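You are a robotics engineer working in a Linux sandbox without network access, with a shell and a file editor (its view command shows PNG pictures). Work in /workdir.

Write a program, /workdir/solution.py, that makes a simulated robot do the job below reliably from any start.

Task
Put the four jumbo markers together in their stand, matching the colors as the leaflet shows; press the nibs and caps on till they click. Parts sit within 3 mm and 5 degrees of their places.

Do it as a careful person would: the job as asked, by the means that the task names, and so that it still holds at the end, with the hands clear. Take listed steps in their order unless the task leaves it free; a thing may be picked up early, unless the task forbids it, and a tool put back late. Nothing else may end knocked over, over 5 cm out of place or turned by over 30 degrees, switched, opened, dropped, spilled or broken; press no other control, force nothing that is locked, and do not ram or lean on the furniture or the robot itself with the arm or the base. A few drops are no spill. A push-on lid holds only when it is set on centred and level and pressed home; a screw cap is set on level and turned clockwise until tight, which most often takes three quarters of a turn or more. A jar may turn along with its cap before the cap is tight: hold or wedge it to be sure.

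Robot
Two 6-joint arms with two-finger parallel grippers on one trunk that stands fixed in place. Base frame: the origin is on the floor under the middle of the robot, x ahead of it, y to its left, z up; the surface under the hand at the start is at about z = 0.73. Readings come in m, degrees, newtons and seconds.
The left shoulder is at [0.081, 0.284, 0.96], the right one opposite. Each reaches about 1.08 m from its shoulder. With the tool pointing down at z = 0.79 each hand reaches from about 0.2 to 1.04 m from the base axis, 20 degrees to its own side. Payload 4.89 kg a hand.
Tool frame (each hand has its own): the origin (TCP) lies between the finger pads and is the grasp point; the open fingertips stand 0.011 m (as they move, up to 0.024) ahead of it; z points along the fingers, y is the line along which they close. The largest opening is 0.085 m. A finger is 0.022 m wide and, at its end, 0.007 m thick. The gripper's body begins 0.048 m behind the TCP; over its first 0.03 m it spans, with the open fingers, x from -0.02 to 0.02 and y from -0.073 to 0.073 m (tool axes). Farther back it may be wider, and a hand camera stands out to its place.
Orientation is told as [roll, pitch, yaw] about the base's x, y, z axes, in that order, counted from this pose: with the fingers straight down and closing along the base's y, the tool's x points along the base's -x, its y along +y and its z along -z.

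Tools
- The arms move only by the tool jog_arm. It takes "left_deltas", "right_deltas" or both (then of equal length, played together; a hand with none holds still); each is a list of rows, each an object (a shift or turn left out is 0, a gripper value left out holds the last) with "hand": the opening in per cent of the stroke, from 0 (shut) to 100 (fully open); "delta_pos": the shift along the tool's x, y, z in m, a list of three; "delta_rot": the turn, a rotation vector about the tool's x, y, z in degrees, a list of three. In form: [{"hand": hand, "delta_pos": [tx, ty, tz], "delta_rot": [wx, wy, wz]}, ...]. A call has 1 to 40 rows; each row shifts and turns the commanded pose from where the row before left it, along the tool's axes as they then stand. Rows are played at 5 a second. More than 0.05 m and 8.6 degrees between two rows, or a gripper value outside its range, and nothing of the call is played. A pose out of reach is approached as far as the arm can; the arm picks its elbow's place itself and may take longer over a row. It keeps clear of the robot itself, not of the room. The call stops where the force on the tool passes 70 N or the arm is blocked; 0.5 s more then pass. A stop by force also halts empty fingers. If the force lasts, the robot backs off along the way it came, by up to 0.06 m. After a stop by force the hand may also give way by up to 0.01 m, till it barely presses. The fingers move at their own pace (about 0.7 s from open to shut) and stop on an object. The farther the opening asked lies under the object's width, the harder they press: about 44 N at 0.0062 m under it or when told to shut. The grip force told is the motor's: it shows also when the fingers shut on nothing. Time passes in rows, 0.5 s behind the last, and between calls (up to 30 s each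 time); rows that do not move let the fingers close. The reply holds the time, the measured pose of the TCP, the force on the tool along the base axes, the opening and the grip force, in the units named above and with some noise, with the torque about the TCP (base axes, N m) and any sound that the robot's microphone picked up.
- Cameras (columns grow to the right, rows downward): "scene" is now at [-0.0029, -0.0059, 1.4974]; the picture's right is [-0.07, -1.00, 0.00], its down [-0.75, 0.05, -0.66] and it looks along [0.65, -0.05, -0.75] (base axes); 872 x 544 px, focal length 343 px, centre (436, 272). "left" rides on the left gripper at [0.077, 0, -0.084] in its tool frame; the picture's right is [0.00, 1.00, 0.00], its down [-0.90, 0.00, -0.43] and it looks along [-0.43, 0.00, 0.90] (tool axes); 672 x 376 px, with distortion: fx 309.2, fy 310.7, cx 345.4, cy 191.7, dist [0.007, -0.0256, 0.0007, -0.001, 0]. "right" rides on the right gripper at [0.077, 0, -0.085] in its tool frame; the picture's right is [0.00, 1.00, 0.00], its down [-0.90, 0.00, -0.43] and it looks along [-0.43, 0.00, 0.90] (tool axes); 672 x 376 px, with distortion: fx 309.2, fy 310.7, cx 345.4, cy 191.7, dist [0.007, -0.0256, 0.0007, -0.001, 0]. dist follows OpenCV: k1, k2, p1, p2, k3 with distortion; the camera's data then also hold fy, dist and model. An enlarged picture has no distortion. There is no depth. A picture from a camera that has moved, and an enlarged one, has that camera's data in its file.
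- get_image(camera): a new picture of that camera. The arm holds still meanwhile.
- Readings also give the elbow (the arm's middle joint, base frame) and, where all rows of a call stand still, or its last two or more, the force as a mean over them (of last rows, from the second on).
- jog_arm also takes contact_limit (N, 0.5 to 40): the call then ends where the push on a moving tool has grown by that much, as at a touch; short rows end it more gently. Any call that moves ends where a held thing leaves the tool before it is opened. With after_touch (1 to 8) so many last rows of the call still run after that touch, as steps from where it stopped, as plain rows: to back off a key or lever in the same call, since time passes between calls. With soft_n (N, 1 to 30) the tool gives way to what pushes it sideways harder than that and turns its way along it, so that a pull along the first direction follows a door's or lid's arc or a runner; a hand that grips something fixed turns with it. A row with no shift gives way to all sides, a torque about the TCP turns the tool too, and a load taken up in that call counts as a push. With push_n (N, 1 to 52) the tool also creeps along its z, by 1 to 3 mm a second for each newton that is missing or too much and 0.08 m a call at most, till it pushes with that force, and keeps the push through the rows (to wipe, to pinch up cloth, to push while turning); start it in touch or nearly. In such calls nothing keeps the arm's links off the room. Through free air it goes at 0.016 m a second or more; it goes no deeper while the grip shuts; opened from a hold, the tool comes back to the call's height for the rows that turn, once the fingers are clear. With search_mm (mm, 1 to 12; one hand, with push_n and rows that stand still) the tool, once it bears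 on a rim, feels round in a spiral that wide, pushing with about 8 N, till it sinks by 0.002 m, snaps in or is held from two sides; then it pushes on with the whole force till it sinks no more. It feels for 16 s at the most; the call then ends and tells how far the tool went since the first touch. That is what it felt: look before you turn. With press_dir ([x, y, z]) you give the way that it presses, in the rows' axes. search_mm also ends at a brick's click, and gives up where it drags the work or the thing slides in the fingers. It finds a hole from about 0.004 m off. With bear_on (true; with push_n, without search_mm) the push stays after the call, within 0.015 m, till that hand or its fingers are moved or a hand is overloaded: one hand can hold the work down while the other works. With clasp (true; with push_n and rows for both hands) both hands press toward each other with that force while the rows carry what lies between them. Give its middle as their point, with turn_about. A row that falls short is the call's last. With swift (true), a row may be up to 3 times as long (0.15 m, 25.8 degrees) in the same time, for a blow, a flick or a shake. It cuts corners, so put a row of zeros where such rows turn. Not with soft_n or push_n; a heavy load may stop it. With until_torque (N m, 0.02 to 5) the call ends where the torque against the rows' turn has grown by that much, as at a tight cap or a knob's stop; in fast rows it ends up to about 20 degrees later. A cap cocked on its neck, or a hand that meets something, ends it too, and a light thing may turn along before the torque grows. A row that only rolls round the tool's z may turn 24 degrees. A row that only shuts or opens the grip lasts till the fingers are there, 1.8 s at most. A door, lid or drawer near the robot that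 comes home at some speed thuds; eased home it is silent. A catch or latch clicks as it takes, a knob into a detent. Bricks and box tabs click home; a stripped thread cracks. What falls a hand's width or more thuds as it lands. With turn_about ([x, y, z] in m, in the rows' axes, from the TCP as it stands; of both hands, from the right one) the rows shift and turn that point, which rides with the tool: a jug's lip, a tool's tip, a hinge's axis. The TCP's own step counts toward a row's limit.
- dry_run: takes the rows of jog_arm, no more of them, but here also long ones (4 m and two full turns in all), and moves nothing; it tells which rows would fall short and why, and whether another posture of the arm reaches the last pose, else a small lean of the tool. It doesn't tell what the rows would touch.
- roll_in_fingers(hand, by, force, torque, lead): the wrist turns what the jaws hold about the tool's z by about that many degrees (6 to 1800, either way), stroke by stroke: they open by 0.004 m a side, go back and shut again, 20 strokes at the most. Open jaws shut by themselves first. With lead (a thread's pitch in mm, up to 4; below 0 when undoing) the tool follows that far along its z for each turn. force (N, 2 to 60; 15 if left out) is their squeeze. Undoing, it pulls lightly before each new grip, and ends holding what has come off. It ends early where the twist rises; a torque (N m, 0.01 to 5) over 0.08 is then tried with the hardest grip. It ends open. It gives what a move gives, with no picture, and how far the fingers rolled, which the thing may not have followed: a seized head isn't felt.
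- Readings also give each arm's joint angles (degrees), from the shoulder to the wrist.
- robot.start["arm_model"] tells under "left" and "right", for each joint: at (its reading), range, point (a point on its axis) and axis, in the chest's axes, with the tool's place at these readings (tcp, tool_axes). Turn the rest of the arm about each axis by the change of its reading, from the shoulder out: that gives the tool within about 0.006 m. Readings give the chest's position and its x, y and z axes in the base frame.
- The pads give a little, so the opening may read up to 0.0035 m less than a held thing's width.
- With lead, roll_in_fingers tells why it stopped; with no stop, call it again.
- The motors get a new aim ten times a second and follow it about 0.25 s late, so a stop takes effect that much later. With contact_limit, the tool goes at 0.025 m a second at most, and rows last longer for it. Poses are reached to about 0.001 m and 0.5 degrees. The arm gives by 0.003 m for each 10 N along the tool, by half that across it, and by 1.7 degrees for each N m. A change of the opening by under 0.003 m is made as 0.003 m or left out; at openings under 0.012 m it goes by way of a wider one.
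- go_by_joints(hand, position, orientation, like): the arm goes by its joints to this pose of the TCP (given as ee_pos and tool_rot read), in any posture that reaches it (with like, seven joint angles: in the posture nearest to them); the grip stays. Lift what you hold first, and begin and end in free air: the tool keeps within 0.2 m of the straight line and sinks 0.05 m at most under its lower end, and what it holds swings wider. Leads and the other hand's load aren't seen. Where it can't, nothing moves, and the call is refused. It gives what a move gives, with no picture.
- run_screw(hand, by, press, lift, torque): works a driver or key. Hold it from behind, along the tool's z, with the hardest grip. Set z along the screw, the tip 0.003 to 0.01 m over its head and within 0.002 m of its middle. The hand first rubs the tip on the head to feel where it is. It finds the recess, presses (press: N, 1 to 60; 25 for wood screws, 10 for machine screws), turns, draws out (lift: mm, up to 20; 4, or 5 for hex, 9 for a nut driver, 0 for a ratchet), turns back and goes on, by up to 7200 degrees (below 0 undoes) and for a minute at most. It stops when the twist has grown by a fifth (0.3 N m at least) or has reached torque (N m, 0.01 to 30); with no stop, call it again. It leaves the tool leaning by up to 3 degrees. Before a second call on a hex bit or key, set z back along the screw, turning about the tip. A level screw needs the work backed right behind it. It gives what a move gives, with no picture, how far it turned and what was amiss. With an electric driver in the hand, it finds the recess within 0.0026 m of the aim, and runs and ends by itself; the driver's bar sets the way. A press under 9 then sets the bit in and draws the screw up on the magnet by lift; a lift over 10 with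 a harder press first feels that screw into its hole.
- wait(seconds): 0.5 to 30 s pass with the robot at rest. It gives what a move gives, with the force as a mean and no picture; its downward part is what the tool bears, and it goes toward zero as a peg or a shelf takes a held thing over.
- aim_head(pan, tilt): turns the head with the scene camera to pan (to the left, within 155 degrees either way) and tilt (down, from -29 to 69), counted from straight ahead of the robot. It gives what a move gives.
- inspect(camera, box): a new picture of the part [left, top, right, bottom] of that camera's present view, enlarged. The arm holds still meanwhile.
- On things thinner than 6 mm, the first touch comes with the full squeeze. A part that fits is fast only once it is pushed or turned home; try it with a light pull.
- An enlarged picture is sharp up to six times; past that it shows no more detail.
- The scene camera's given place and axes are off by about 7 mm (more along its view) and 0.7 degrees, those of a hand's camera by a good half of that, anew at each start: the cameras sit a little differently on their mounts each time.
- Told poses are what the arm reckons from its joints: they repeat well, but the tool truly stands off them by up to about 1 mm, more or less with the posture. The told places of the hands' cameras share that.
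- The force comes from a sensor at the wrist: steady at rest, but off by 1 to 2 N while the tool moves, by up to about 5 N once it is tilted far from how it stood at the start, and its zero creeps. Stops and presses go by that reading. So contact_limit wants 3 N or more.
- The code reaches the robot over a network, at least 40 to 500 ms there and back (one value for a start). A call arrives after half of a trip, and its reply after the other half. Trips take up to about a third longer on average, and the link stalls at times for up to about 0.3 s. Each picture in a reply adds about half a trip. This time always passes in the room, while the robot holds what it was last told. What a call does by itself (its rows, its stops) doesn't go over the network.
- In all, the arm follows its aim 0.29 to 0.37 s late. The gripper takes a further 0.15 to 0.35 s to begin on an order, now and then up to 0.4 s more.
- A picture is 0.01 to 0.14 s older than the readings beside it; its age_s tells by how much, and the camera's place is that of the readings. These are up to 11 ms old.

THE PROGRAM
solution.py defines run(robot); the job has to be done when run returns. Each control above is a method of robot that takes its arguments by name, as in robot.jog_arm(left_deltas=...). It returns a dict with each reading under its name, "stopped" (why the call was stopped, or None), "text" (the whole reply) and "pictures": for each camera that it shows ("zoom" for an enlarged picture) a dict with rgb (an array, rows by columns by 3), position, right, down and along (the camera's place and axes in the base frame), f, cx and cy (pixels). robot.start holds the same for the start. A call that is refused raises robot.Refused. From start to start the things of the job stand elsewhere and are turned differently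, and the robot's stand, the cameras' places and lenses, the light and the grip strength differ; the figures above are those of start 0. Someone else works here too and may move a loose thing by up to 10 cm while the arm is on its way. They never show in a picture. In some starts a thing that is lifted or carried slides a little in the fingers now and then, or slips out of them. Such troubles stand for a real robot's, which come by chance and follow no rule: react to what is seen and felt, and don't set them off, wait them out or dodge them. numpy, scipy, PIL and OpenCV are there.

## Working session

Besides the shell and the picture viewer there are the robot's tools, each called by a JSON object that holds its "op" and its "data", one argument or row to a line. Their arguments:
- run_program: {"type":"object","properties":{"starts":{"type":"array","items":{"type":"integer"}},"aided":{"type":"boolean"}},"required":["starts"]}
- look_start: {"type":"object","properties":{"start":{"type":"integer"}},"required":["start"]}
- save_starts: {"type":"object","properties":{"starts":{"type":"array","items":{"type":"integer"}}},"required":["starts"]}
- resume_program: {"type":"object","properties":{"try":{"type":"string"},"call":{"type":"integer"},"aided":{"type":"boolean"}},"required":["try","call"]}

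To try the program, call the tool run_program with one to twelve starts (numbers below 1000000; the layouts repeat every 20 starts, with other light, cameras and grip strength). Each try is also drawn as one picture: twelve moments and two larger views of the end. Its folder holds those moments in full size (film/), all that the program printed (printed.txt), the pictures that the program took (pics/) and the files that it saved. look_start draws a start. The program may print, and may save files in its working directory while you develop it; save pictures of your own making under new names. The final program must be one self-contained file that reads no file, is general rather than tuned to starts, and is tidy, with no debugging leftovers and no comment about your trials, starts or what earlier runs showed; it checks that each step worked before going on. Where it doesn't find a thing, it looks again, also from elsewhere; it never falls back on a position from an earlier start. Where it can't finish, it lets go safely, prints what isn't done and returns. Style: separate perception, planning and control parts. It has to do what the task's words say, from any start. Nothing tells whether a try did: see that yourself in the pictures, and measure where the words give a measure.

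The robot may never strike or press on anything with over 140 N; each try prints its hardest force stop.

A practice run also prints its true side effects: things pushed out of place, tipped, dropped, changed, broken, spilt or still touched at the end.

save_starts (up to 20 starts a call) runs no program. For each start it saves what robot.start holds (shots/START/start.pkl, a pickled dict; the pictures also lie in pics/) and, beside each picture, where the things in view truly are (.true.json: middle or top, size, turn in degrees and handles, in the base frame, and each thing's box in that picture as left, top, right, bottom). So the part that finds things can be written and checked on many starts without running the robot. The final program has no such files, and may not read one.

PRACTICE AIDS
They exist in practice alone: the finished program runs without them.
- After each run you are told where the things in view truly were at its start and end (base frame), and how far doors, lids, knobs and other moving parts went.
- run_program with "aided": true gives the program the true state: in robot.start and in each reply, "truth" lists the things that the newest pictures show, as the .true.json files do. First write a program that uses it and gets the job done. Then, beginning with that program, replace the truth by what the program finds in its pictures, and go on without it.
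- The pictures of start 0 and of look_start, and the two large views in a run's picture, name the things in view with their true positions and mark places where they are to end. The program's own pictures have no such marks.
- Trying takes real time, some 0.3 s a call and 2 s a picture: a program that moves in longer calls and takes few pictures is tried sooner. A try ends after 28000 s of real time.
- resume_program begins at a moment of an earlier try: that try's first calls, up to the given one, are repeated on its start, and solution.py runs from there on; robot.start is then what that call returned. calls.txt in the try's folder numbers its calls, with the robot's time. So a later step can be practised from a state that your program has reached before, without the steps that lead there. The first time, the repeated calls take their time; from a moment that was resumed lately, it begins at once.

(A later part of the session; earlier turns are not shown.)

```bash
cd /workdir && cat src/f_job.py
```

```text
# ======================================================================================
# The job
# ======================================================================================

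ROUNDS = 8  # tries at each part
HEAD_AIMS = ((0, 50), (15, 50), (-15, 50), (0, 62), (0, 38))  # pan, tilt
RING_VIEWS = ((70, 0, 0.27), (0, 30, 0.24), (-70, 0, 0.27), (0, -30, 0.22), (0, 0, 0.18),
              (35, 20, 0.3), (-35, -15, 0.3))  # the tool's yaw and tilt, and the camera's distance
SEARCH_SPOTS = ((-0.01, 0.25), (-0.1, 0.08), (0.13, 0.33), (-0.08, 0.48),
                (0.1, 0.1), (0.18, 0.5))  # from the stand: ahead, and toward the hand's own side
LINE_UPS, TOUCHES, NUDGE = 3, 5, 0.7 * MM  # for a part that catches on a rim
HOLD_PUSH, TOP_PUSH, LIGHT_PUSH = 27, 55, 8  # N
ENTERED, SEATED = 3 * MM, 3 * MM  # how far past the rim, and how near its seat, a part has to be
CLOSED = 1 * MM  # a joint that is this tight has clicked, heard or not
SIDESTEPS = (0, 1.5 * MM, -1.5 * MM)  # for fingertips that land on an edge beside their part


class Job:
    def __init__(self, robot):
        self.link = Link(robot)
        self.arms = {hand: Arm(self.link, hand) for hand in HANDS}
        self.board, self.arm = None, None  # the arm at work; the other one is parked
        self.home = set()  # the parts that were seen in their seats
        self.clicked = set()  # those that were heard to click
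        self.misses = collections.Counter()  # how often each part escaped a grasp
        self.nudges = collections.Counter()  # how often each part was nudged
        self.searches = 0

    def work(self):
        self.get_to_know()
        for name in STEPS:
            for attempt, colour in itertools.product(range(ROUNDS), self.order(name)):
                if (name, colour) not in self.home and self.is_due(name, colour):
                    try:
                        self.assemble(name, colour, attempt)
                    except Setback as setback:
                        print(f"{colour} {name}: {setback}")
                        self.let_go()
                        if (name, colour) in self.board.loose:
                            self.board.forget_around(self.board.loose[name, colour].pose.foot)

    def order(self, name):
        """The colours, those whose parts lie on the side of the arm at work first."""
        def far(colour):
            part = self.board.loose.get((name, colour))
            return part is None or self.board.hands_for(part.pose.foot)[0] != self.arm.hand
        return sorted(COLOURS, key=far)

    def is_due(self, name, colour):
        return all((earlier, colour) in self.home for earlier in STEPS[:STEPS.index(name)])

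    def undone(self):
        return [f"{colour} {name}" for name in STEPS for colour in COLOURS if (name, colour) not in self.home]

    # ---- Getting to know the table

    def get_to_know(self):
        """Find the board, check each hand's camera on it, and look over both sides."""
        self.find_board()
        views = []
        for hand in HANDS:
            self.use(hand)
            self.calibrate()
            self.measure_heap()
            with contextlib.suppress(Setback):
                views.append(self.overview(SEARCH_SPOTS[0]))
                self.note_parts(views[-1])
        self.board.leaflet = leaflet_foot(views, self.board.frame)

    def find_board(self):
        for hand, arm in self.arms.items():
            with contextlib.suppress(NoWay):
                arm.move(Frame(np.array([0.36, 0.33 * HANDS[hand], 1.2]), TOOL_DOWN))
        for pan, tilt in HEAD_AIMS:
            view = self.link.scene()
            for stand, slots in map(stand_from_rings, itertools.islice(find_rings(view, TABLE_HINT - TABLE_LEVEL), 4)):
                close = self.link.scene(view.project(stand.origin), 0.36 * view.scale(stand.origin))
                if len(ring_outlines(close, stand)) > 1:
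                    self.board = Board(stand, slots, *clutter_map(view, stand))
                    return
            self.link.call("aim_head", pan=pan, tilt=tilt)
        raise Setback("the stand wasn't found")

    def park(self, arm):
        spot = self.board.frame.to_world([0, 0.36 * HANDS[arm.hand], 0])
        if np.linalg.norm(arm.tool.origin[1:] - (spot[1], 1.2)) > 0.02:
            arm.travel([Frame(np.array([x, spot[1], 1.2]), TOOL_DOWN) for x in (0.36, 0.42)], Obstacles(self.board))

    def use(self, hand):
        """Put this arm to work, with the other one out of its way."""
        for arm in self.arms.values():
            if arm.hand != hand:
                self.park(arm)
        self.arm = self.arms[hand]

    def calibrate(self):
        """Measure the camera's colour cast and mount, and the stand's place, by looking from several sides."""
        arm, board, sightings = self.arm, self.board, []
        for yaw, tilt, distance in RING_VIEWS:
            axes = tool_axes(board.yaw + yaw * HANDS[arm.hand], tilt)
            eye = arm.mount.origin + distance * arm.mount.axes @ unit(np.array([0, -0.1, 1]))
            with contextlib.suppress(Setback):
                arm.travel([Frame(board.frame.origin - axes @ eye, axes)], Obstacles(board))
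                if not sightings:
                    arm.gains *= white_balance(arm.look(board.frame.origin, 0.5), board.frame)
                view = arm.look(board.frame.origin, 0.42 if yaw else 0.28)
                outlines = ring_outlines(view, board.frame)
                sightings += [(arm.tool, view, outlines)] if len(outlines) > 2 else []
            if len(sightings) >= 4:
                mount, stand, error = calibrate(sightings, arm.mount, board.frame, board.slots)
                if error < 0.4 * MM:
                    break
        else:
            raise Setback(f"the {arm.hand} hand's camera couldn't be checked on the stand")
        arm.mount = mount
        if arm.hand == next(iter(HANDS)):
            board.place(stand)
        else:
            arm.offset = board.frame.origin - stand.origin

    def measure_heap(self):
        """Look at a heap of cloth on this hand's side from the stand, from the front and from above."""
        board = self.board
        points = board.heap()
        points = points[board.frame.to_local(points)[:, 1] * HANDS[self.arm.hand] > 0]
        if len(points) == 0:
            return
        middle, front = points.mean(axis=0, keepdims=True) - 0.03 * UP, board.yaw + 180
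        inward = azimuth(board.frame.origin - middle[0])
        for side, elevation in ((inward + 15, 60), (inward, 35), (front, 35), (front, 88), (front, 70)):
            ways = [sight_line(side + aside, elevation + rise) for rise in (0, 10, -10) for aside in (0, 15, -15)]
            with contextlib.suppress(Setback):
                board.carve_heap(self.view_from(middle, ways, 0.38, 0.55, ["heap"]))

    def view_from(self, points, ways, distance, width, without=()):
        """Look at the points from the first of these directions that the arm can take."""
        arm, board = self.arm, self.board
        goals = viewpoints(arm.hand, arm.tool, arm.mount, points, ways, distance, width, Obstacles(board, without))
        arm.travel(goals, Obstacles(board))
        arm.open(STROKE)
        return arm.look(points.mean(axis=0), width)

    def note_parts(self, view):
        """Update the loose parts from this view, and give those that it shows by name and colour."""
        board = self.board
        cut_off = [(KINDS[part.name].pieces, part.pose) for part in board.loose.values()
                   if not in_full_view(view, part)]
        clear = view.without(board.marker_solids() + cut_off)
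        seen = {(part.name, colour): part for colour in COLOURS for part in find_parts(clear, colour, board)
                if in_full_view(view, part)}
        for key, part in list(seen.items()):
            if key in board.loose and part.share < min(0.7, board.loose[key].share):
                continue
            board.loose = {other: known for other, known in board.loose.items()
                           if known.colour != part.colour or other in seen or not clash(view, known, part)}
            board.loose[key] = part
        return seen

    def overview(self, spot):
        board = self.board
        target = board.frame.to_world([(spot[0], spot[1] * HANDS[self.arm.hand], 0.09)])
        ways = [sight_line(board.yaw + 180, elevation) for elevation in (84, 75, 65)]
        return self.view_from(target, ways, 0.33, 0.52)

    def search(self, key):
        """Look over the table until the part is found, on the side of the arm at work first."""
        self.searches += 1
        aside = 0.025 * heading(140 * self.searches)[:2]  # each search has views of its own
        hands = sorted(HANDS, key=lambda hand: hand != self.arm.hand)
        for spots, hand in itertools.product((SEARCH_SPOTS[:2], SEARCH_SPOTS[2:]), hands):
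            self.use(hand)
            for spot in spots:
                with contextlib.suppress(Setback):
                    if key in self.note_parts(self.overview(spot + aside)) and self.board.loose[key].share > 0.7:
                        return
        if key not in self.board.loose:
            raise Setback("it is nowhere to be seen")

    def locate(self, name, colour):
        """The part's sighting, measured well enough to plan a grasp."""
        key, kind, board = (name, colour), KINDS[name], self.board
        if key not in board.loose:
            self.search(key)
        part = board.loose[key]
        if board.in_rack(part.pose):
            return part
        self.use(board.hands_for(part.pose.foot)[0])
        ends, views = part.pose.at(np.array([[-0.015], [kind.length + 0.015]])) + 0.005 * UP, []
        for end in (0, 180):
            ways = [sight_line(azimuth(part.pose.axis) + end + aside, elevation)
                    for elevation in (42, 52, 62, 75) for aside in (15, -15, 35, -35)]
            with contextlib.suppress(NoWay):
                views.append(self.view_from(ends, ways, 0.2, 0.1 + kind.length, [key]))
        if not views:
            raise Setback("the camera can't get near it")
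        found = [seen[key] for seen in map(self.note_parts, views) if key in seen]
        part = orient([view.without(board.marker_solids()) for view in views], found or [part], board)
        if part.share < 0.55:
            board.loose.pop(key, None)
            raise Setback("it isn't where it was seen before")
        board.loose[key] = part
        return part

    # ---- Taking and laying down

    def fetch(self, name, colour):
        """Take a part in a hold that suits its marker, first getting it into the open if need be."""
        for _ in range(5):
            part = self.locate(name, colour)
            plan = None if self.misses[name, colour] % 2 else self.approach(part, strict=True)
            if not plan and self.nudge(part):
                self.misses[name, colour] = 0
                continue
            grasp, direct = plan or self.approach(part, strict=False) or (None, False)
            if grasp is None:
                self.make_room(part)
                continue
            self.pick(part, grasp)
            if direct:
                return
            self.lay_down()
        raise Setback("it couldn't be brought into the open")

    def make_room(self, part):
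        """Take away a part that lies close beside this one."""
        for key in self.board.neighbours(part):
            other = self.locate(*key)
            plan = self.approach(other, strict=False)
            if plan:
                self.pick(other, plan[0])
                self.lay_down()
                return
        raise Setback("the fingers have no room to take it")

    def approach(self, part, strict):
        """Bring a hand over the part; gives its grasp, and whether that leads straight to the marker."""
        plans = pick_plans(part, self.board, strict)
        for hand, grasp, direct in put_last(4 * self.misses[part.name, part.colour], plans):
            self.use(hand)
            ready, goal = grasp.ready(part.pose), grasp.tool(part.pose)
            with contextlib.suppress(NoWay):
                self.arm.travel([ready], Obstacles(self.board), goal.origin - ready.origin, grasp.opening)
                return grasp, direct
        return None

    def sight_again(self, part):
        """From above the part: measure it once more."""
        kind, key = KINDS[part.name], (part.name, part.colour)
        view = self.arm.look(part.pose.at(0.6 * kind.length), 0.06 + kind.length)
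        now = refine([view.without(self.board.marker_solids())], part, self.board)
        if now.share < 0.5 or np.linalg.norm(now.pose.at(kind.grip) - part.pose.at(kind.grip)) > 8 * MM:
            del self.board.loose[key]
            raise Setback("it isn't where it was seen before")
        self.board.loose[key] = now
        return now

    def nudge(self, part):
        """Roll or drag a part away from what it lies against; tells whether there was a way to do so."""
        key = part.name, part.colour
        for hand, nudge, yaw in put_last(max(self.nudges[key] - 1, 0), nudge_plans(part, self.board)):
            self.use(hand)
            arm, (tool, _) = self.arm, next(nudge.strokes(part.pose, yaw))
            try:
                arm.travel([tool.shifted(0.05 * UP)], Obstacles(self.board), -0.05 * UP, nudge.opening)
            except NoWay:
                continue
            part = self.sight_again(part)
            self.nudges[key] += 1
            for tool, shift in nudge.strokes(part.pose, yaw):
                if not any(arm.land(tool.shifted(aside * tool.axes[:, 0])) for aside in SIDESTEPS):
                    break
                arm.shift(-TOUCH * GIVE_DOWN * UP)
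                arm.shift(shift, 5 * MM if nudge.along else 2 * MM, contact_limit=3 * TOUCH)
                arm.shift(7 * MM * UP, MM)
            else:
                part.pose = nudge.result(part.pose)
            arm.shift(0.05 * UP)
            return True
        return False

    def pick(self, part, grasp):
        """From above the part: take it and lift it."""
        arm, board, key = self.arm, self.board, (part.name, part.colour)
        part = self.sight_again(part)
        goal, ready = grasp.tool(part.pose), grasp.ready(part.pose)
        arm.settle(ready.shifted(-0.015 * UP))
        self.misses[key] += 1
        if arm.lower(goal) and arm.tool.origin[2] > goal.origin[2] + 2 * MM:
            raise Setback("the fingers met something on the way down")
        arm.shut()
        if not -3.5 * MM < arm.width - grasp.width < 2.5 * MM:
            arm.open(grasp.opening)
            raise Setback("the fingers didn't close on it as they should")
        arm.load = Load(board.loose.pop(key), grasp, grasp.held(part.pose, arm.tool))
        self.misses[key] -= 1
        self.nudges[key] = 0
        arm.move(ready, step=0.015)

    def lay_down(self):
        """Lay the held part on a free spot of the mat, or else put it back where it was."""
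        arm, board, load = self.arm, self.board, self.arm.load
        back = tool_for(load.held, load.part.pose, tool_angles(load.grasp.tool(load.part.pose).axes)[0])
        spots = itertools.chain(lay_downs(arm.hand, load.grasp, load.held, board), [back])
        above = arm.travel((spot.shifted(0.045 * UP) for spot in spots), Obstacles(board))
        arm.settle(above.shifted(-0.012 * UP))
        self.set_down(0.034)

    def set_down(self, depth):
        """Lower the held part until it rests, by `depth` at the most, and let go of it."""
        arm, load, rest = self.arm, self.arm.load, self.arm.force
        arm.feed(depth, TOUCH, rest)
        arm.ease(rest)
        part = Sighting(load.part.name, load.part.colour, load.held.moved_by(arm.tool), 0.5)
        self.board.loose[part.name, part.colour] = part
        arm.open(load.grasp.opening)
        arm.shift(0.05 * UP)

    def let_go(self):
        """After a setback: get the hand clear, and put down what it still holds."""
        arm = self.arm
        with contextlib.suppress(Setback):
            if arm.shift(0.04 * UP, 5 * MM, contact_limit=2 * TOUCH):
                arm.shift(-0.05 * arm.tool.axes[:, 2], 5 * MM, contact_limit=2 * TOUCH)
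        for put_down in (self.lay_down, lambda: self.set_down(arm.tool.origin[2] - self.board.level(TABLE_LEVEL))):
            with contextlib.suppress(Setback):
                if arm.load:
                    put_down()

    # ---- Putting together

    def assemble(self, name, colour, attempt):
        """Get one part into its place, and check that it is there."""
        kind, key = KINDS[name], (name, colour)
        proud = self.inspect_marker(name, colour) if attempt else None
        if proud is None:
            self.clicked.discard(key)
            self.fetch(name, colour)
            with self.listening(key):
                self.insert(kind, colour, STEPS.index(name))
            proud = self.inspect_marker(name, colour)
        if proud is None:
            raise Setback("it isn't on its marker")
        if proud > SEATED or kind.clicks and key not in self.clicked:
            with self.listening(key):
                self.press_home(name, colour, proud)
            proud = self.inspect_marker(name, colour)
        if proud is None or proud > SEATED:
            raise Setback("it hasn't gone home")
        if kind.clicks and key not in self.clicked and (attempt == 0 or proud > CLOSED):
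            raise Setback("it hasn't clicked")
        self.home.add(key)

    @contextlib.contextmanager
    def listening(self, key):
        """Take any click that is heard meanwhile for this part's."""
        clicks = self.link.clicks
        try:
            yield
        finally:
            if self.link.clicks > clicks:
                self.clicked.add(key)

    def line_up(self, kind, colour, step):
        """Hold the part over its marker and measure both; gives the tool's yaw there."""
        arm, board, load = self.arm, self.board, self.arm.load
        marker, top = board.markers[colour], board.markers[colour].at(marker_top(step))
        aside = 0.025 if abs(load.held.axis[0]) < 0.4 else 0.0  # lets the camera see past an upright hand's load
        goal = arm.travel((tool_for(load.held, Pose(top + 0.055 * UP + aside * heading(yaw), UP), yaw)
                           for yaw in seating_yaws(arm.hand, kind, load.held, colour, board)), Obstacles(board))
        yaw = tool_angles(goal.axes)[0]
        high = arm.look(top + 0.05 * UP + aside / 2 * heading(yaw), 0.26)
        unmarked = high.without([(marker_pieces(step), marker)])
        load.held, share = pose_in_hand(unmarked, arm.tool, colour, kind, load.held)
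        if share < 0.45:
            raise Setback("it can't be made out in the fingers")
        views = [high.without([(kind.pieces, load.held.moved_by(arm.tool))])]
        arm.move(tool_for(load.held, Pose(top + 0.015 * UP + aside * heading(yaw), UP), yaw), step=0.02)
        views.append(arm.look(top, 0.18).without([(kind.pieces, load.held.moved_by(arm.tool))]))
        marker, share = marker_pose(views, colour, step, marker)
        if share < 0.45:
            raise Setback("its marker can't be made out")
        board.markers[colour] = marker
        return yaw

    def insert(self, kind, colour, step):
        """Bring the held part down into or onto its marker, and let go of it there."""
        arm, board = self.arm, self.board
        clear, depth = marker_top(step) - kind.mouth, kind.mouth - kind.seat - kind.release
        for _ in range(LINE_UPS):
            yaw = self.line_up(kind, colour, step)
            mouth = board.markers[colour].at(kind.mouth)
            arm.settle(tool_for(arm.load.held, Pose(mouth + (clear + 3 * MM) * UP, UP), yaw))
            rest = arm.wrench()
            if self.enter(kind, mouth, yaw, rest):
                spare = 0 if kind.release else 1.5 * MM
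                arm.feed(depth + spare - arm.sunk(mouth), HOLD_PUSH if kind.clicks else LIGHT_PUSH, rest[0])
                arm.ease(rest[0])
                if arm.sunk(mouth) > depth - 0.015:
                    board.done[colour] = step + 1
                    arm.open(2 * kind.radius + PLAYS[1])
                    arm.shift((max(kind.length - kind.grip, 0.02) + 0.03) * UP)
                    return
            arm.shift((arm.sunk(mouth) + clear + 0.02) * UP, 5 * MM)
        raise Setback("it catches on its marker")

    def enter(self, kind, mouth, yaw, rest):
        """Lower the held part past the rim; where it lands on that, lift it and try again nearer the middle."""
        arm = self.arm
        for _ in range(TOUCHES):
            arm.feed(ENTERED + 1.5 * MM - arm.sunk(mouth), LIGHT_PUSH, rest[0])
            if abs(arm.sunk(mouth)) > ENTERED:  # it is in, or it has landed on something above the rim
                return arm.sunk(mouth) > 0
            foot = arm.load.held.moved_by(arm.tool).foot
            rim = unit(arm.touch_point(rest, foot[2]) - foot)
            arm.ease(rest[0])
            mouth = mouth + (NUDGE if kind.clicks else -NUDGE) * rim  # a sleeve goes toward the touch, a rod away
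            arm.shift(2.5 * MM * UP)
            arm.settle(tool_for(arm.load.held, Pose(np.array([*mouth[:2], foot[2] + 2.5 * MM]), UP), yaw))
        return False

    def inspect_marker(self, name, colour):
        """How far the part stands proud of its seat, or None if it isn't on its marker."""
        board, step = self.board, STEPS.index(name)
        top, views = marker_top(step + 1), []
        ends = board.markers[colour].at(np.array([[-0.012], [top + 0.016]]))
        for side in (1, -1):
            ways = [sight_line(board.yaw + 180 + side * aside, elevation)
                    for elevation in (38, 48) for aside in (32, 20, 8)]
            views.append(self.view_from(ends, ways, 0.2, 0.08 + 1.5 * top, [colour]))
        board.markers[colour], proud = seating(views, colour, name, board.markers[colour])
        board.done[colour] = step + (proud is not None)
        return proud

    def press_home(self, name, colour, proud):
        """Press on the part from above: on a nib's shoulder with the neck between the fingertips, else on its top."""
        arm, board, kind = self.arm, self.board, KINDS[name]
        width, height = (2 * NECK_RADIUS, NECK[0]) if name == "nib" else (0.0, kind.length)
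        point, opening = board.markers[colour].at(kind.seat + proud + height), width and width + 6 * MM
        above = point + UP * (tip_reach(width) + 0.04)
        goals = (Frame(above, tool_axes(yaw)) for yaw in press_yaws(arm.hand, point, opening, colour, board))
        goal = arm.travel(goals, Obstacles(board), opening=opening)
        arm.settle(goal.shifted(-0.012 * UP))
        rest = arm.force
        arm.lower(goal.shifted(-0.038 * UP))
        if width:
            arm.shut()
        arm.feed(max(proud, 0) + 7 * MM, TOP_PUSH if kind.clicks else LIGHT_PUSH, rest)
        arm.ease(rest)
        if width:
            arm.open(opening)
        arm.shift(0.045 * UP)

    def finish(self):
        """Leave the hands empty and clear of the table."""
        for _ in range(4 if self.arm else 0):
            with contextlib.suppress(Setback):
                if not self.arm.load:
                    self.park(self.arm)
                    return
            self.let_go()


def run(robot):
    job = Job(robot)
    try:
        job.work()
    except Setback as setback:
        print(f"Stopped: {setback}")
    finally:
        job.finish()
    undone = job.undone()
    print(f"Not done: {', '.join(undone)}." if undone else "All four markers are put together.")
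```

```bash
cd /workdir && cat dev/lg.sh; grep -n "#6[12][0-9] \|#63[0-2] " runs/054_start704/log.txt | cut -c1-260 | head -50; echo ....; grep -n "#8[5-7][0-9] " runs/054_start704/log.txt | cut -c1-260 | head -50
```

```text
#!/bin/bash
# lg.sh try from to : compact log between sim times
awk -v a=${2:-0} -v b=${3:-99999} '$1>=a && $1<=b' /workdir/runs/$1/log.txt | grep -v "seen \|!! wrong" | grep -v "^ *[0-9.]* #[0-9]* *[lr] \[\|  ease\|  feed" | tr -s ' ' | cut -c1-${4:-170}
272:1055.5 #613   pick right w 20 play 14 h 18 yaw 0 tilt -45 roll 0.0
273:1055.5 #614   refine 614 [ -71.7 -420.8  -36. ] az 178 lean 89.9 moved [0.  0.2 0.3] 0.96 err [-0.6 -0.3  1.1] tilt 90
274:1068.6 #620   picked w 19.6 g 50
275:1072.2 #622      r [ -65.3 -236.3   92.3] [-106.9   -8.1    0.2] F [-0.8  0.6 -0.1] w 0.0 [] stopped in row 12 (right hand): the held thing left the tool; the comm []
276:1072.2 #622  SETBACK it slipped out of the fingers
277:1075.1 #623      r [ -65.2 -236.   132.6] [-106.9   -8.1    0.2] F [-0.7  0.6  0. ] w 0.0 ['contac']  ['heard: thud, thud, thud']
278:1075.1 #623  == green cap 0
279:1087.9 #630   seen 627 gca 0.88
280:1087.9 #630   seen 630 gca 0.88
281:1087.9 #630   orient green cap [ -58.6 -427.6  -36.4] az 95 lean 90.1 0.81 err [ 0.1 -0.7  0.7] tilt 90 [(627, 'head', 0.13), (630, 'foot', 1.0)]
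....
363:1432.1 #852   seen 852 
364:1435.7 #855   seen 855 
365:1440.3 #858   seen 858 
366:1444.5 #861   seen 861 
367:1444.5 #861  SETBACK it is nowhere to be seen
368:1447.6 #862      l [203.5 492.8 347.7] [-30.  -14.8   0.3] F [0.2 0.  1. ] w 85.3 ['contac']  ['left hand out of reach, approached as far as the arm can: row 7 (row 7: joint 3 at its end (1 is at the shoulder); short by 0.005 m and 0.0 degrees)']
369:1447.6 #862  noway
370:1447.6 #862  == yellow cap 4
371:1447.6 #862  noway
372:1449.7 #863      l [202.2 492.2 351.4] [-30.  -14.6   0.4] F [-0.8  0.5  0.6] w 85.3 ['contac']  ['left hand out of reach, approached as far as the arm can: row 2 (row 2: joint 3 at its end (1 is at the shoulder); short by 0.006 m and 0.0 degrees)']
373:1449.7 #863  noway
374:1449.7 #863  == yellow cap 5
375:1449.7 #863  noway
376:1451.8 #864      l [200.8 492.4 356.6] [-30.  -14.3   0.6] F [-0.1  0.2  1.3] w 85.3 ['contac']  ['left hand out of reach, approached as far as the arm can: row 2 (row 2: joint 3 at its end (1 is at the shoulder); short by 0.006 m and 0.0 degrees)']
377:1451.8 #864  noway
378:1451.8 #864  == yellow cap 6
379:1451.8 #864  noway
380:1453.8 #865      l [199.2 492.6 360.5] [-30.  -14.2   0.7] F [-0.5  0.5  1. ] w 85.3 ['contac']  ['left hand out of reach, approached as far as the arm can: row 2 (row 2: joint 3 at its end (1 is at the shoulder); short by 0.006 m and 0.0 degrees)']
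381:1453.8 #865  noway
382:1453.8 #865  == yellow cap 7
383:1453.8 #865  noway
384:1455.9 #866      l [198.2 492.8 364.7] [-30.  -13.8   0.8] F [-0.4  0.2  1.9] w 85.3 ['contac']  ['left hand out of reach, approached as far as the arm can: row 2 (row 2: joint 3 at its end (1 is at the shoulder); short by 0.006 m and 0.0 degrees)']
385:1455.9 #866  noway
386:1460.1 #868  end cpu 45
```

```bash
cd /workdir && cat src/e_control.py
```

```text
# ======================================================================================
# Control
# ======================================================================================

GIVE_DOWN, GIVE_ASIDE = 0.35 * MM, 0.15 * MM  # how far the tool yields to a newton
ROWS_PER_CALL, STILL = 40, [{}, {}]
STEP, SWING = 0.045, 7.5  # the longest row, and its widest turn
TOUCH = 4.5  # N


class Setback(Exception):
    """A step didn't go as planned."""


class NoWay(Setback):
    """The arm can't get to a place."""


def crop(picture, middle, width):
    """A box within the picture and of its shape, about so many pixels wide around the middle."""
    size = np.array(picture["rgb"].shape[1::-1])
    half = size / 2 * np.clip(width / size[0], 1 / 6, 0.98)
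    middle = np.clip(middle, half, size - half)
    return np.concatenate([middle - half, middle + half]).astype(int).tolist()


class Link:
    """The robot, with its latest readings and a count of the clicks that it has heard."""

    def __init__(self, robot):
        self.robot, self.readings, self.clicks = robot, robot.start, 0

    def call(self, control, **arguments):
        try:
            reply = getattr(self.robot, control)(**arguments)
        except self.robot.Refused as refusal:
            raise Setback(f"{control} was refused: {refusal}") from refusal
        if "left_ee_pos" in reply:
            self.readings = reply
        self.clicks += len(re.findall("heard:.*(?:snap|click)", reply["text"]))
        return reply

    def scene(self, middle=None, width=None):
        """The head camera's view, or the part of it around a pixel, enlarged."""
        if middle is None:
            picture = self.call("get_image", camera="scene")["pictures"]["scene"]
        else:
            box = crop(self.robot.start["pictures"]["scene"], middle, width)
            picture = self.call("inspect", camera="scene", box=box)["pictures"]["zoom"]
        return View(picture, camera_frame(picture))


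@dataclass
class Load:
    """A part in the fingers."""
    part: Sighting  # as it lay before
    grasp: Grasp
    held: Pose  # in the tool's frame


class Arm:
    """One arm with its gripper and camera."""

    def __init__(self, link, hand):
        self.link, self.hand, self.load = link, hand, None
        self.offset = np.zeros(3)  # makes its told positions agree with those of the other arm
        self.lens = link.robot.start["pictures"][hand]
        self.gains = np.ones(3)  # take the colour cast out of its pictures
        self.mount = self.tool.inverse().then(camera_frame(self.lens))

    def reading(self, name):
        return np.array(self.link.readings[f"{self.hand}_{name}"], float)

    @property
    def tool(self):
        return Frame(self.reading("ee_pos") + self.offset, turn("xyz", self.reading("tool_rot")) @ TOOL_DOWN)

    @property
    def width(self):
        return float(self.reading("width"))

    @property
    def force(self):
        return self.reading("ft_force")

    def sunk(self, point):
        """How far the held part's foot is below this point."""
        return point[2] - self.load.held.moved_by(self.tool).foot[2]

    def spheres(self):
        return hand_spheres(min(self.width, STROKE), self.load and (self.load.grasp.kind, self.load.held))

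    def rows(self, corners, step, swing, pause=STILL):
        rows, last = [], self.tool
        for corner in corners:
            for tool in line(self.hand, last, corner, step, swing):
                change, last = last.inverse().then(tool), tool
                rows.append({"delta_pos": change.origin.tolist(),
                             "delta_rot": Rotation.from_matrix(change.axes).as_rotvec(degrees=True).tolist()})
            rows += pause
        return rows

    def jog(self, rows, **options):
        """Play the rows; tells whether a touch that the options allow for has ended them."""
        for first in range(0, len(rows), ROWS_PER_CALL):
            deltas = {f"{self.hand}_deltas": rows[first:first + ROWS_PER_CALL]}
            reply = self.link.call("jog_arm", **deltas, **options)
            if self.load and self.width < self.load.grasp.width - 4.5 * MM:
                self.load = None
                raise Setback("it slipped out of the fingers")
            if "out of reach" in reply["text"]:
                raise NoWay("the arm fell short of its place")
            if reply["stopped"] and not options:
                raise Setback(reply["stopped"])
            if reply["stopped"]:
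                return True
        return False

    def move(self, *corners, step=STEP):
        self.jog(self.rows(corners, step, SWING))

    def can_follow(self, corners):
        """Whether the robot has the whole way in reach, tried with the rows of the move if they fit in a call."""
        rows = self.rows(corners, STEP, SWING, pause=[])
        if len(rows) > ROWS_PER_CALL:
            rows = self.rows(corners, 2.5 * STEP, 2.5 * SWING, pause=[])
        return "short" not in self.link.call("dry_run", **{f"{self.hand}_deltas": rows})["text"]

    def settle(self, goal):
        """Move to the goal, and take out what is left of the way."""
        for _ in range(3):
            self.move(goal, step=0.02)
            error = self.tool.inverse().then(goal)
            if np.linalg.norm(error.origin) < 0.35 * MM and Rotation.from_matrix(error.axes).magnitude() < 0.005:
                break

    def travel(self, goals, obstacles, onward=np.zeros(3), opening=None):
        """Go to the first of these goals that has a free way and lets the hand shift onward; gives that goal.

        A new opening is set before the way if the fingers have room for that, else after it.
        """
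        early = opening is not None and clearance(self.hand, self.tool, hand_spheres(opening), obstacles) > 6 * MM
        spheres = hand_spheres(opening) if early else self.spheres()
        for goal in goals:
            for corners in itertools.islice(routes(self.hand, self.tool, goal, spheres, obstacles), 3):
                if self.can_follow(corners + [goal.shifted(onward)]):
                    if early:
                        self.open(opening)
                    self.move(*corners)
                    if opening is not None and not early:
                        self.open(opening)
                    return goal
        raise NoWay("the arm has no free way there")

    def shift(self, way, step=0.02, **options):
        count = max(int(np.ceil(np.linalg.norm(way) / step)), 1)
        return self.jog([{"delta_pos": (way @ self.tool.axes / count).tolist()}] * count + STILL, **options)

    def lower(self, goal, step=3 * MM):
        """Creep to the goal; tells whether the hand touched something on the way."""
        return self.jog(self.rows([goal], step, 2), contact_limit=TOUCH)

    def land(self, goal):
        """Come down from above until the hand touches something; tells whether that happened at the goal."""
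        self.settle(goal.shifted(0.022 * UP))
        return self.lower(goal.shifted(-3 * MM * UP), 1.5 * MM) and self.tool.origin[2] < goal.origin[2] + 2 * MM

    def open(self, opening):
        if self.load or abs(self.width - opening) > 1.5 * MM:
            self.load = None
            self.jog([{"hand": float(np.clip(100 * opening / STROKE, 0, 100))}])

    def shut(self):
        self.jog([{"hand": 0}])

    def relief(self, anchor, rest):
        """The sideways step that keeps the tool over the anchor and yields to what pushes it aside."""
        return 0.5 * (anchor - self.tool.origin + GIVE_ASIDE * (self.force - rest)) * (1, 1, 0)

    def feed(self, depth, most, rest):
        """Go down by `depth`, but only until something clicks or the push has grown to `most`."""
        clicks, anchor, free = self.link.clicks, self.tool.origin, (self.force - rest)[2] < 2
        bottom = anchor[2] - depth
        for _ in range(25):
            push, left = (self.force - rest)[2], self.tool.origin[2] - bottom
            if push > most or left < 0.4 * MM or self.link.clicks > clicks:
                break
            if free and left > 3 * MM:
                self.shift(self.relief(self.tool.origin, rest) - left * UP, 2 * MM, contact_limit=TOUCH)
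                anchor, free = self.tool.origin, False
            else:
                step = np.clip((most - push) * GIVE_DOWN, MM, 2.5 * MM)
                self.shift(self.relief(anchor, rest) - step * UP)
                free = (self.force - rest)[2] < 2 and self.tool.origin[2] - bottom < left - step / 2

    def ease(self, rest):
        """Take the push off again."""
        anchor = self.tool.origin
        for _ in range(8):
            push = (self.force - rest)[2]
            if push < 2.5:
                break
            self.shift(self.relief(anchor, rest) + min(push * GIVE_DOWN, 4 * MM) * UP)

    def wrench(self):
        """The force on the tool and the torque about it, as a mean of a few readings at rest."""
        readings = []
        for _ in range(3):
            self.link.call("wait", seconds=0.5)
            readings.append([self.force, self.reading("torque")])
        return np.mean(readings, axis=0)

    def touch_point(self, rest, level):
        """Where on this level the tool bears, going by how its wrench has changed."""
        force, torque = self.wrench() - rest
        force[2], drop = max(force[2], 1), level - self.tool.origin[2]
        return self.tool.origin + (np.cross(UP, torque) + drop * force) / force[2]

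    def look(self, target, width):
        """An enlarged view, about so wide at the target, with the fingers left aside."""
        tool, lens = self.tool, self.lens
        camera = tool.then(self.mount)
        local = camera.to_local(target)
        box = crop(lens, (lens["cx"], lens["cy"]) + lens["f"] * local[:2] / local[2], lens["f"] * width / local[2])
        picture = self.link.call("inspect", camera=self.hand, box=box)["pictures"]["zoom"]
        return View(picture, camera, self.gains).without(hulls=tool.to_world(finger_points(min(self.width, STROKE))))
```

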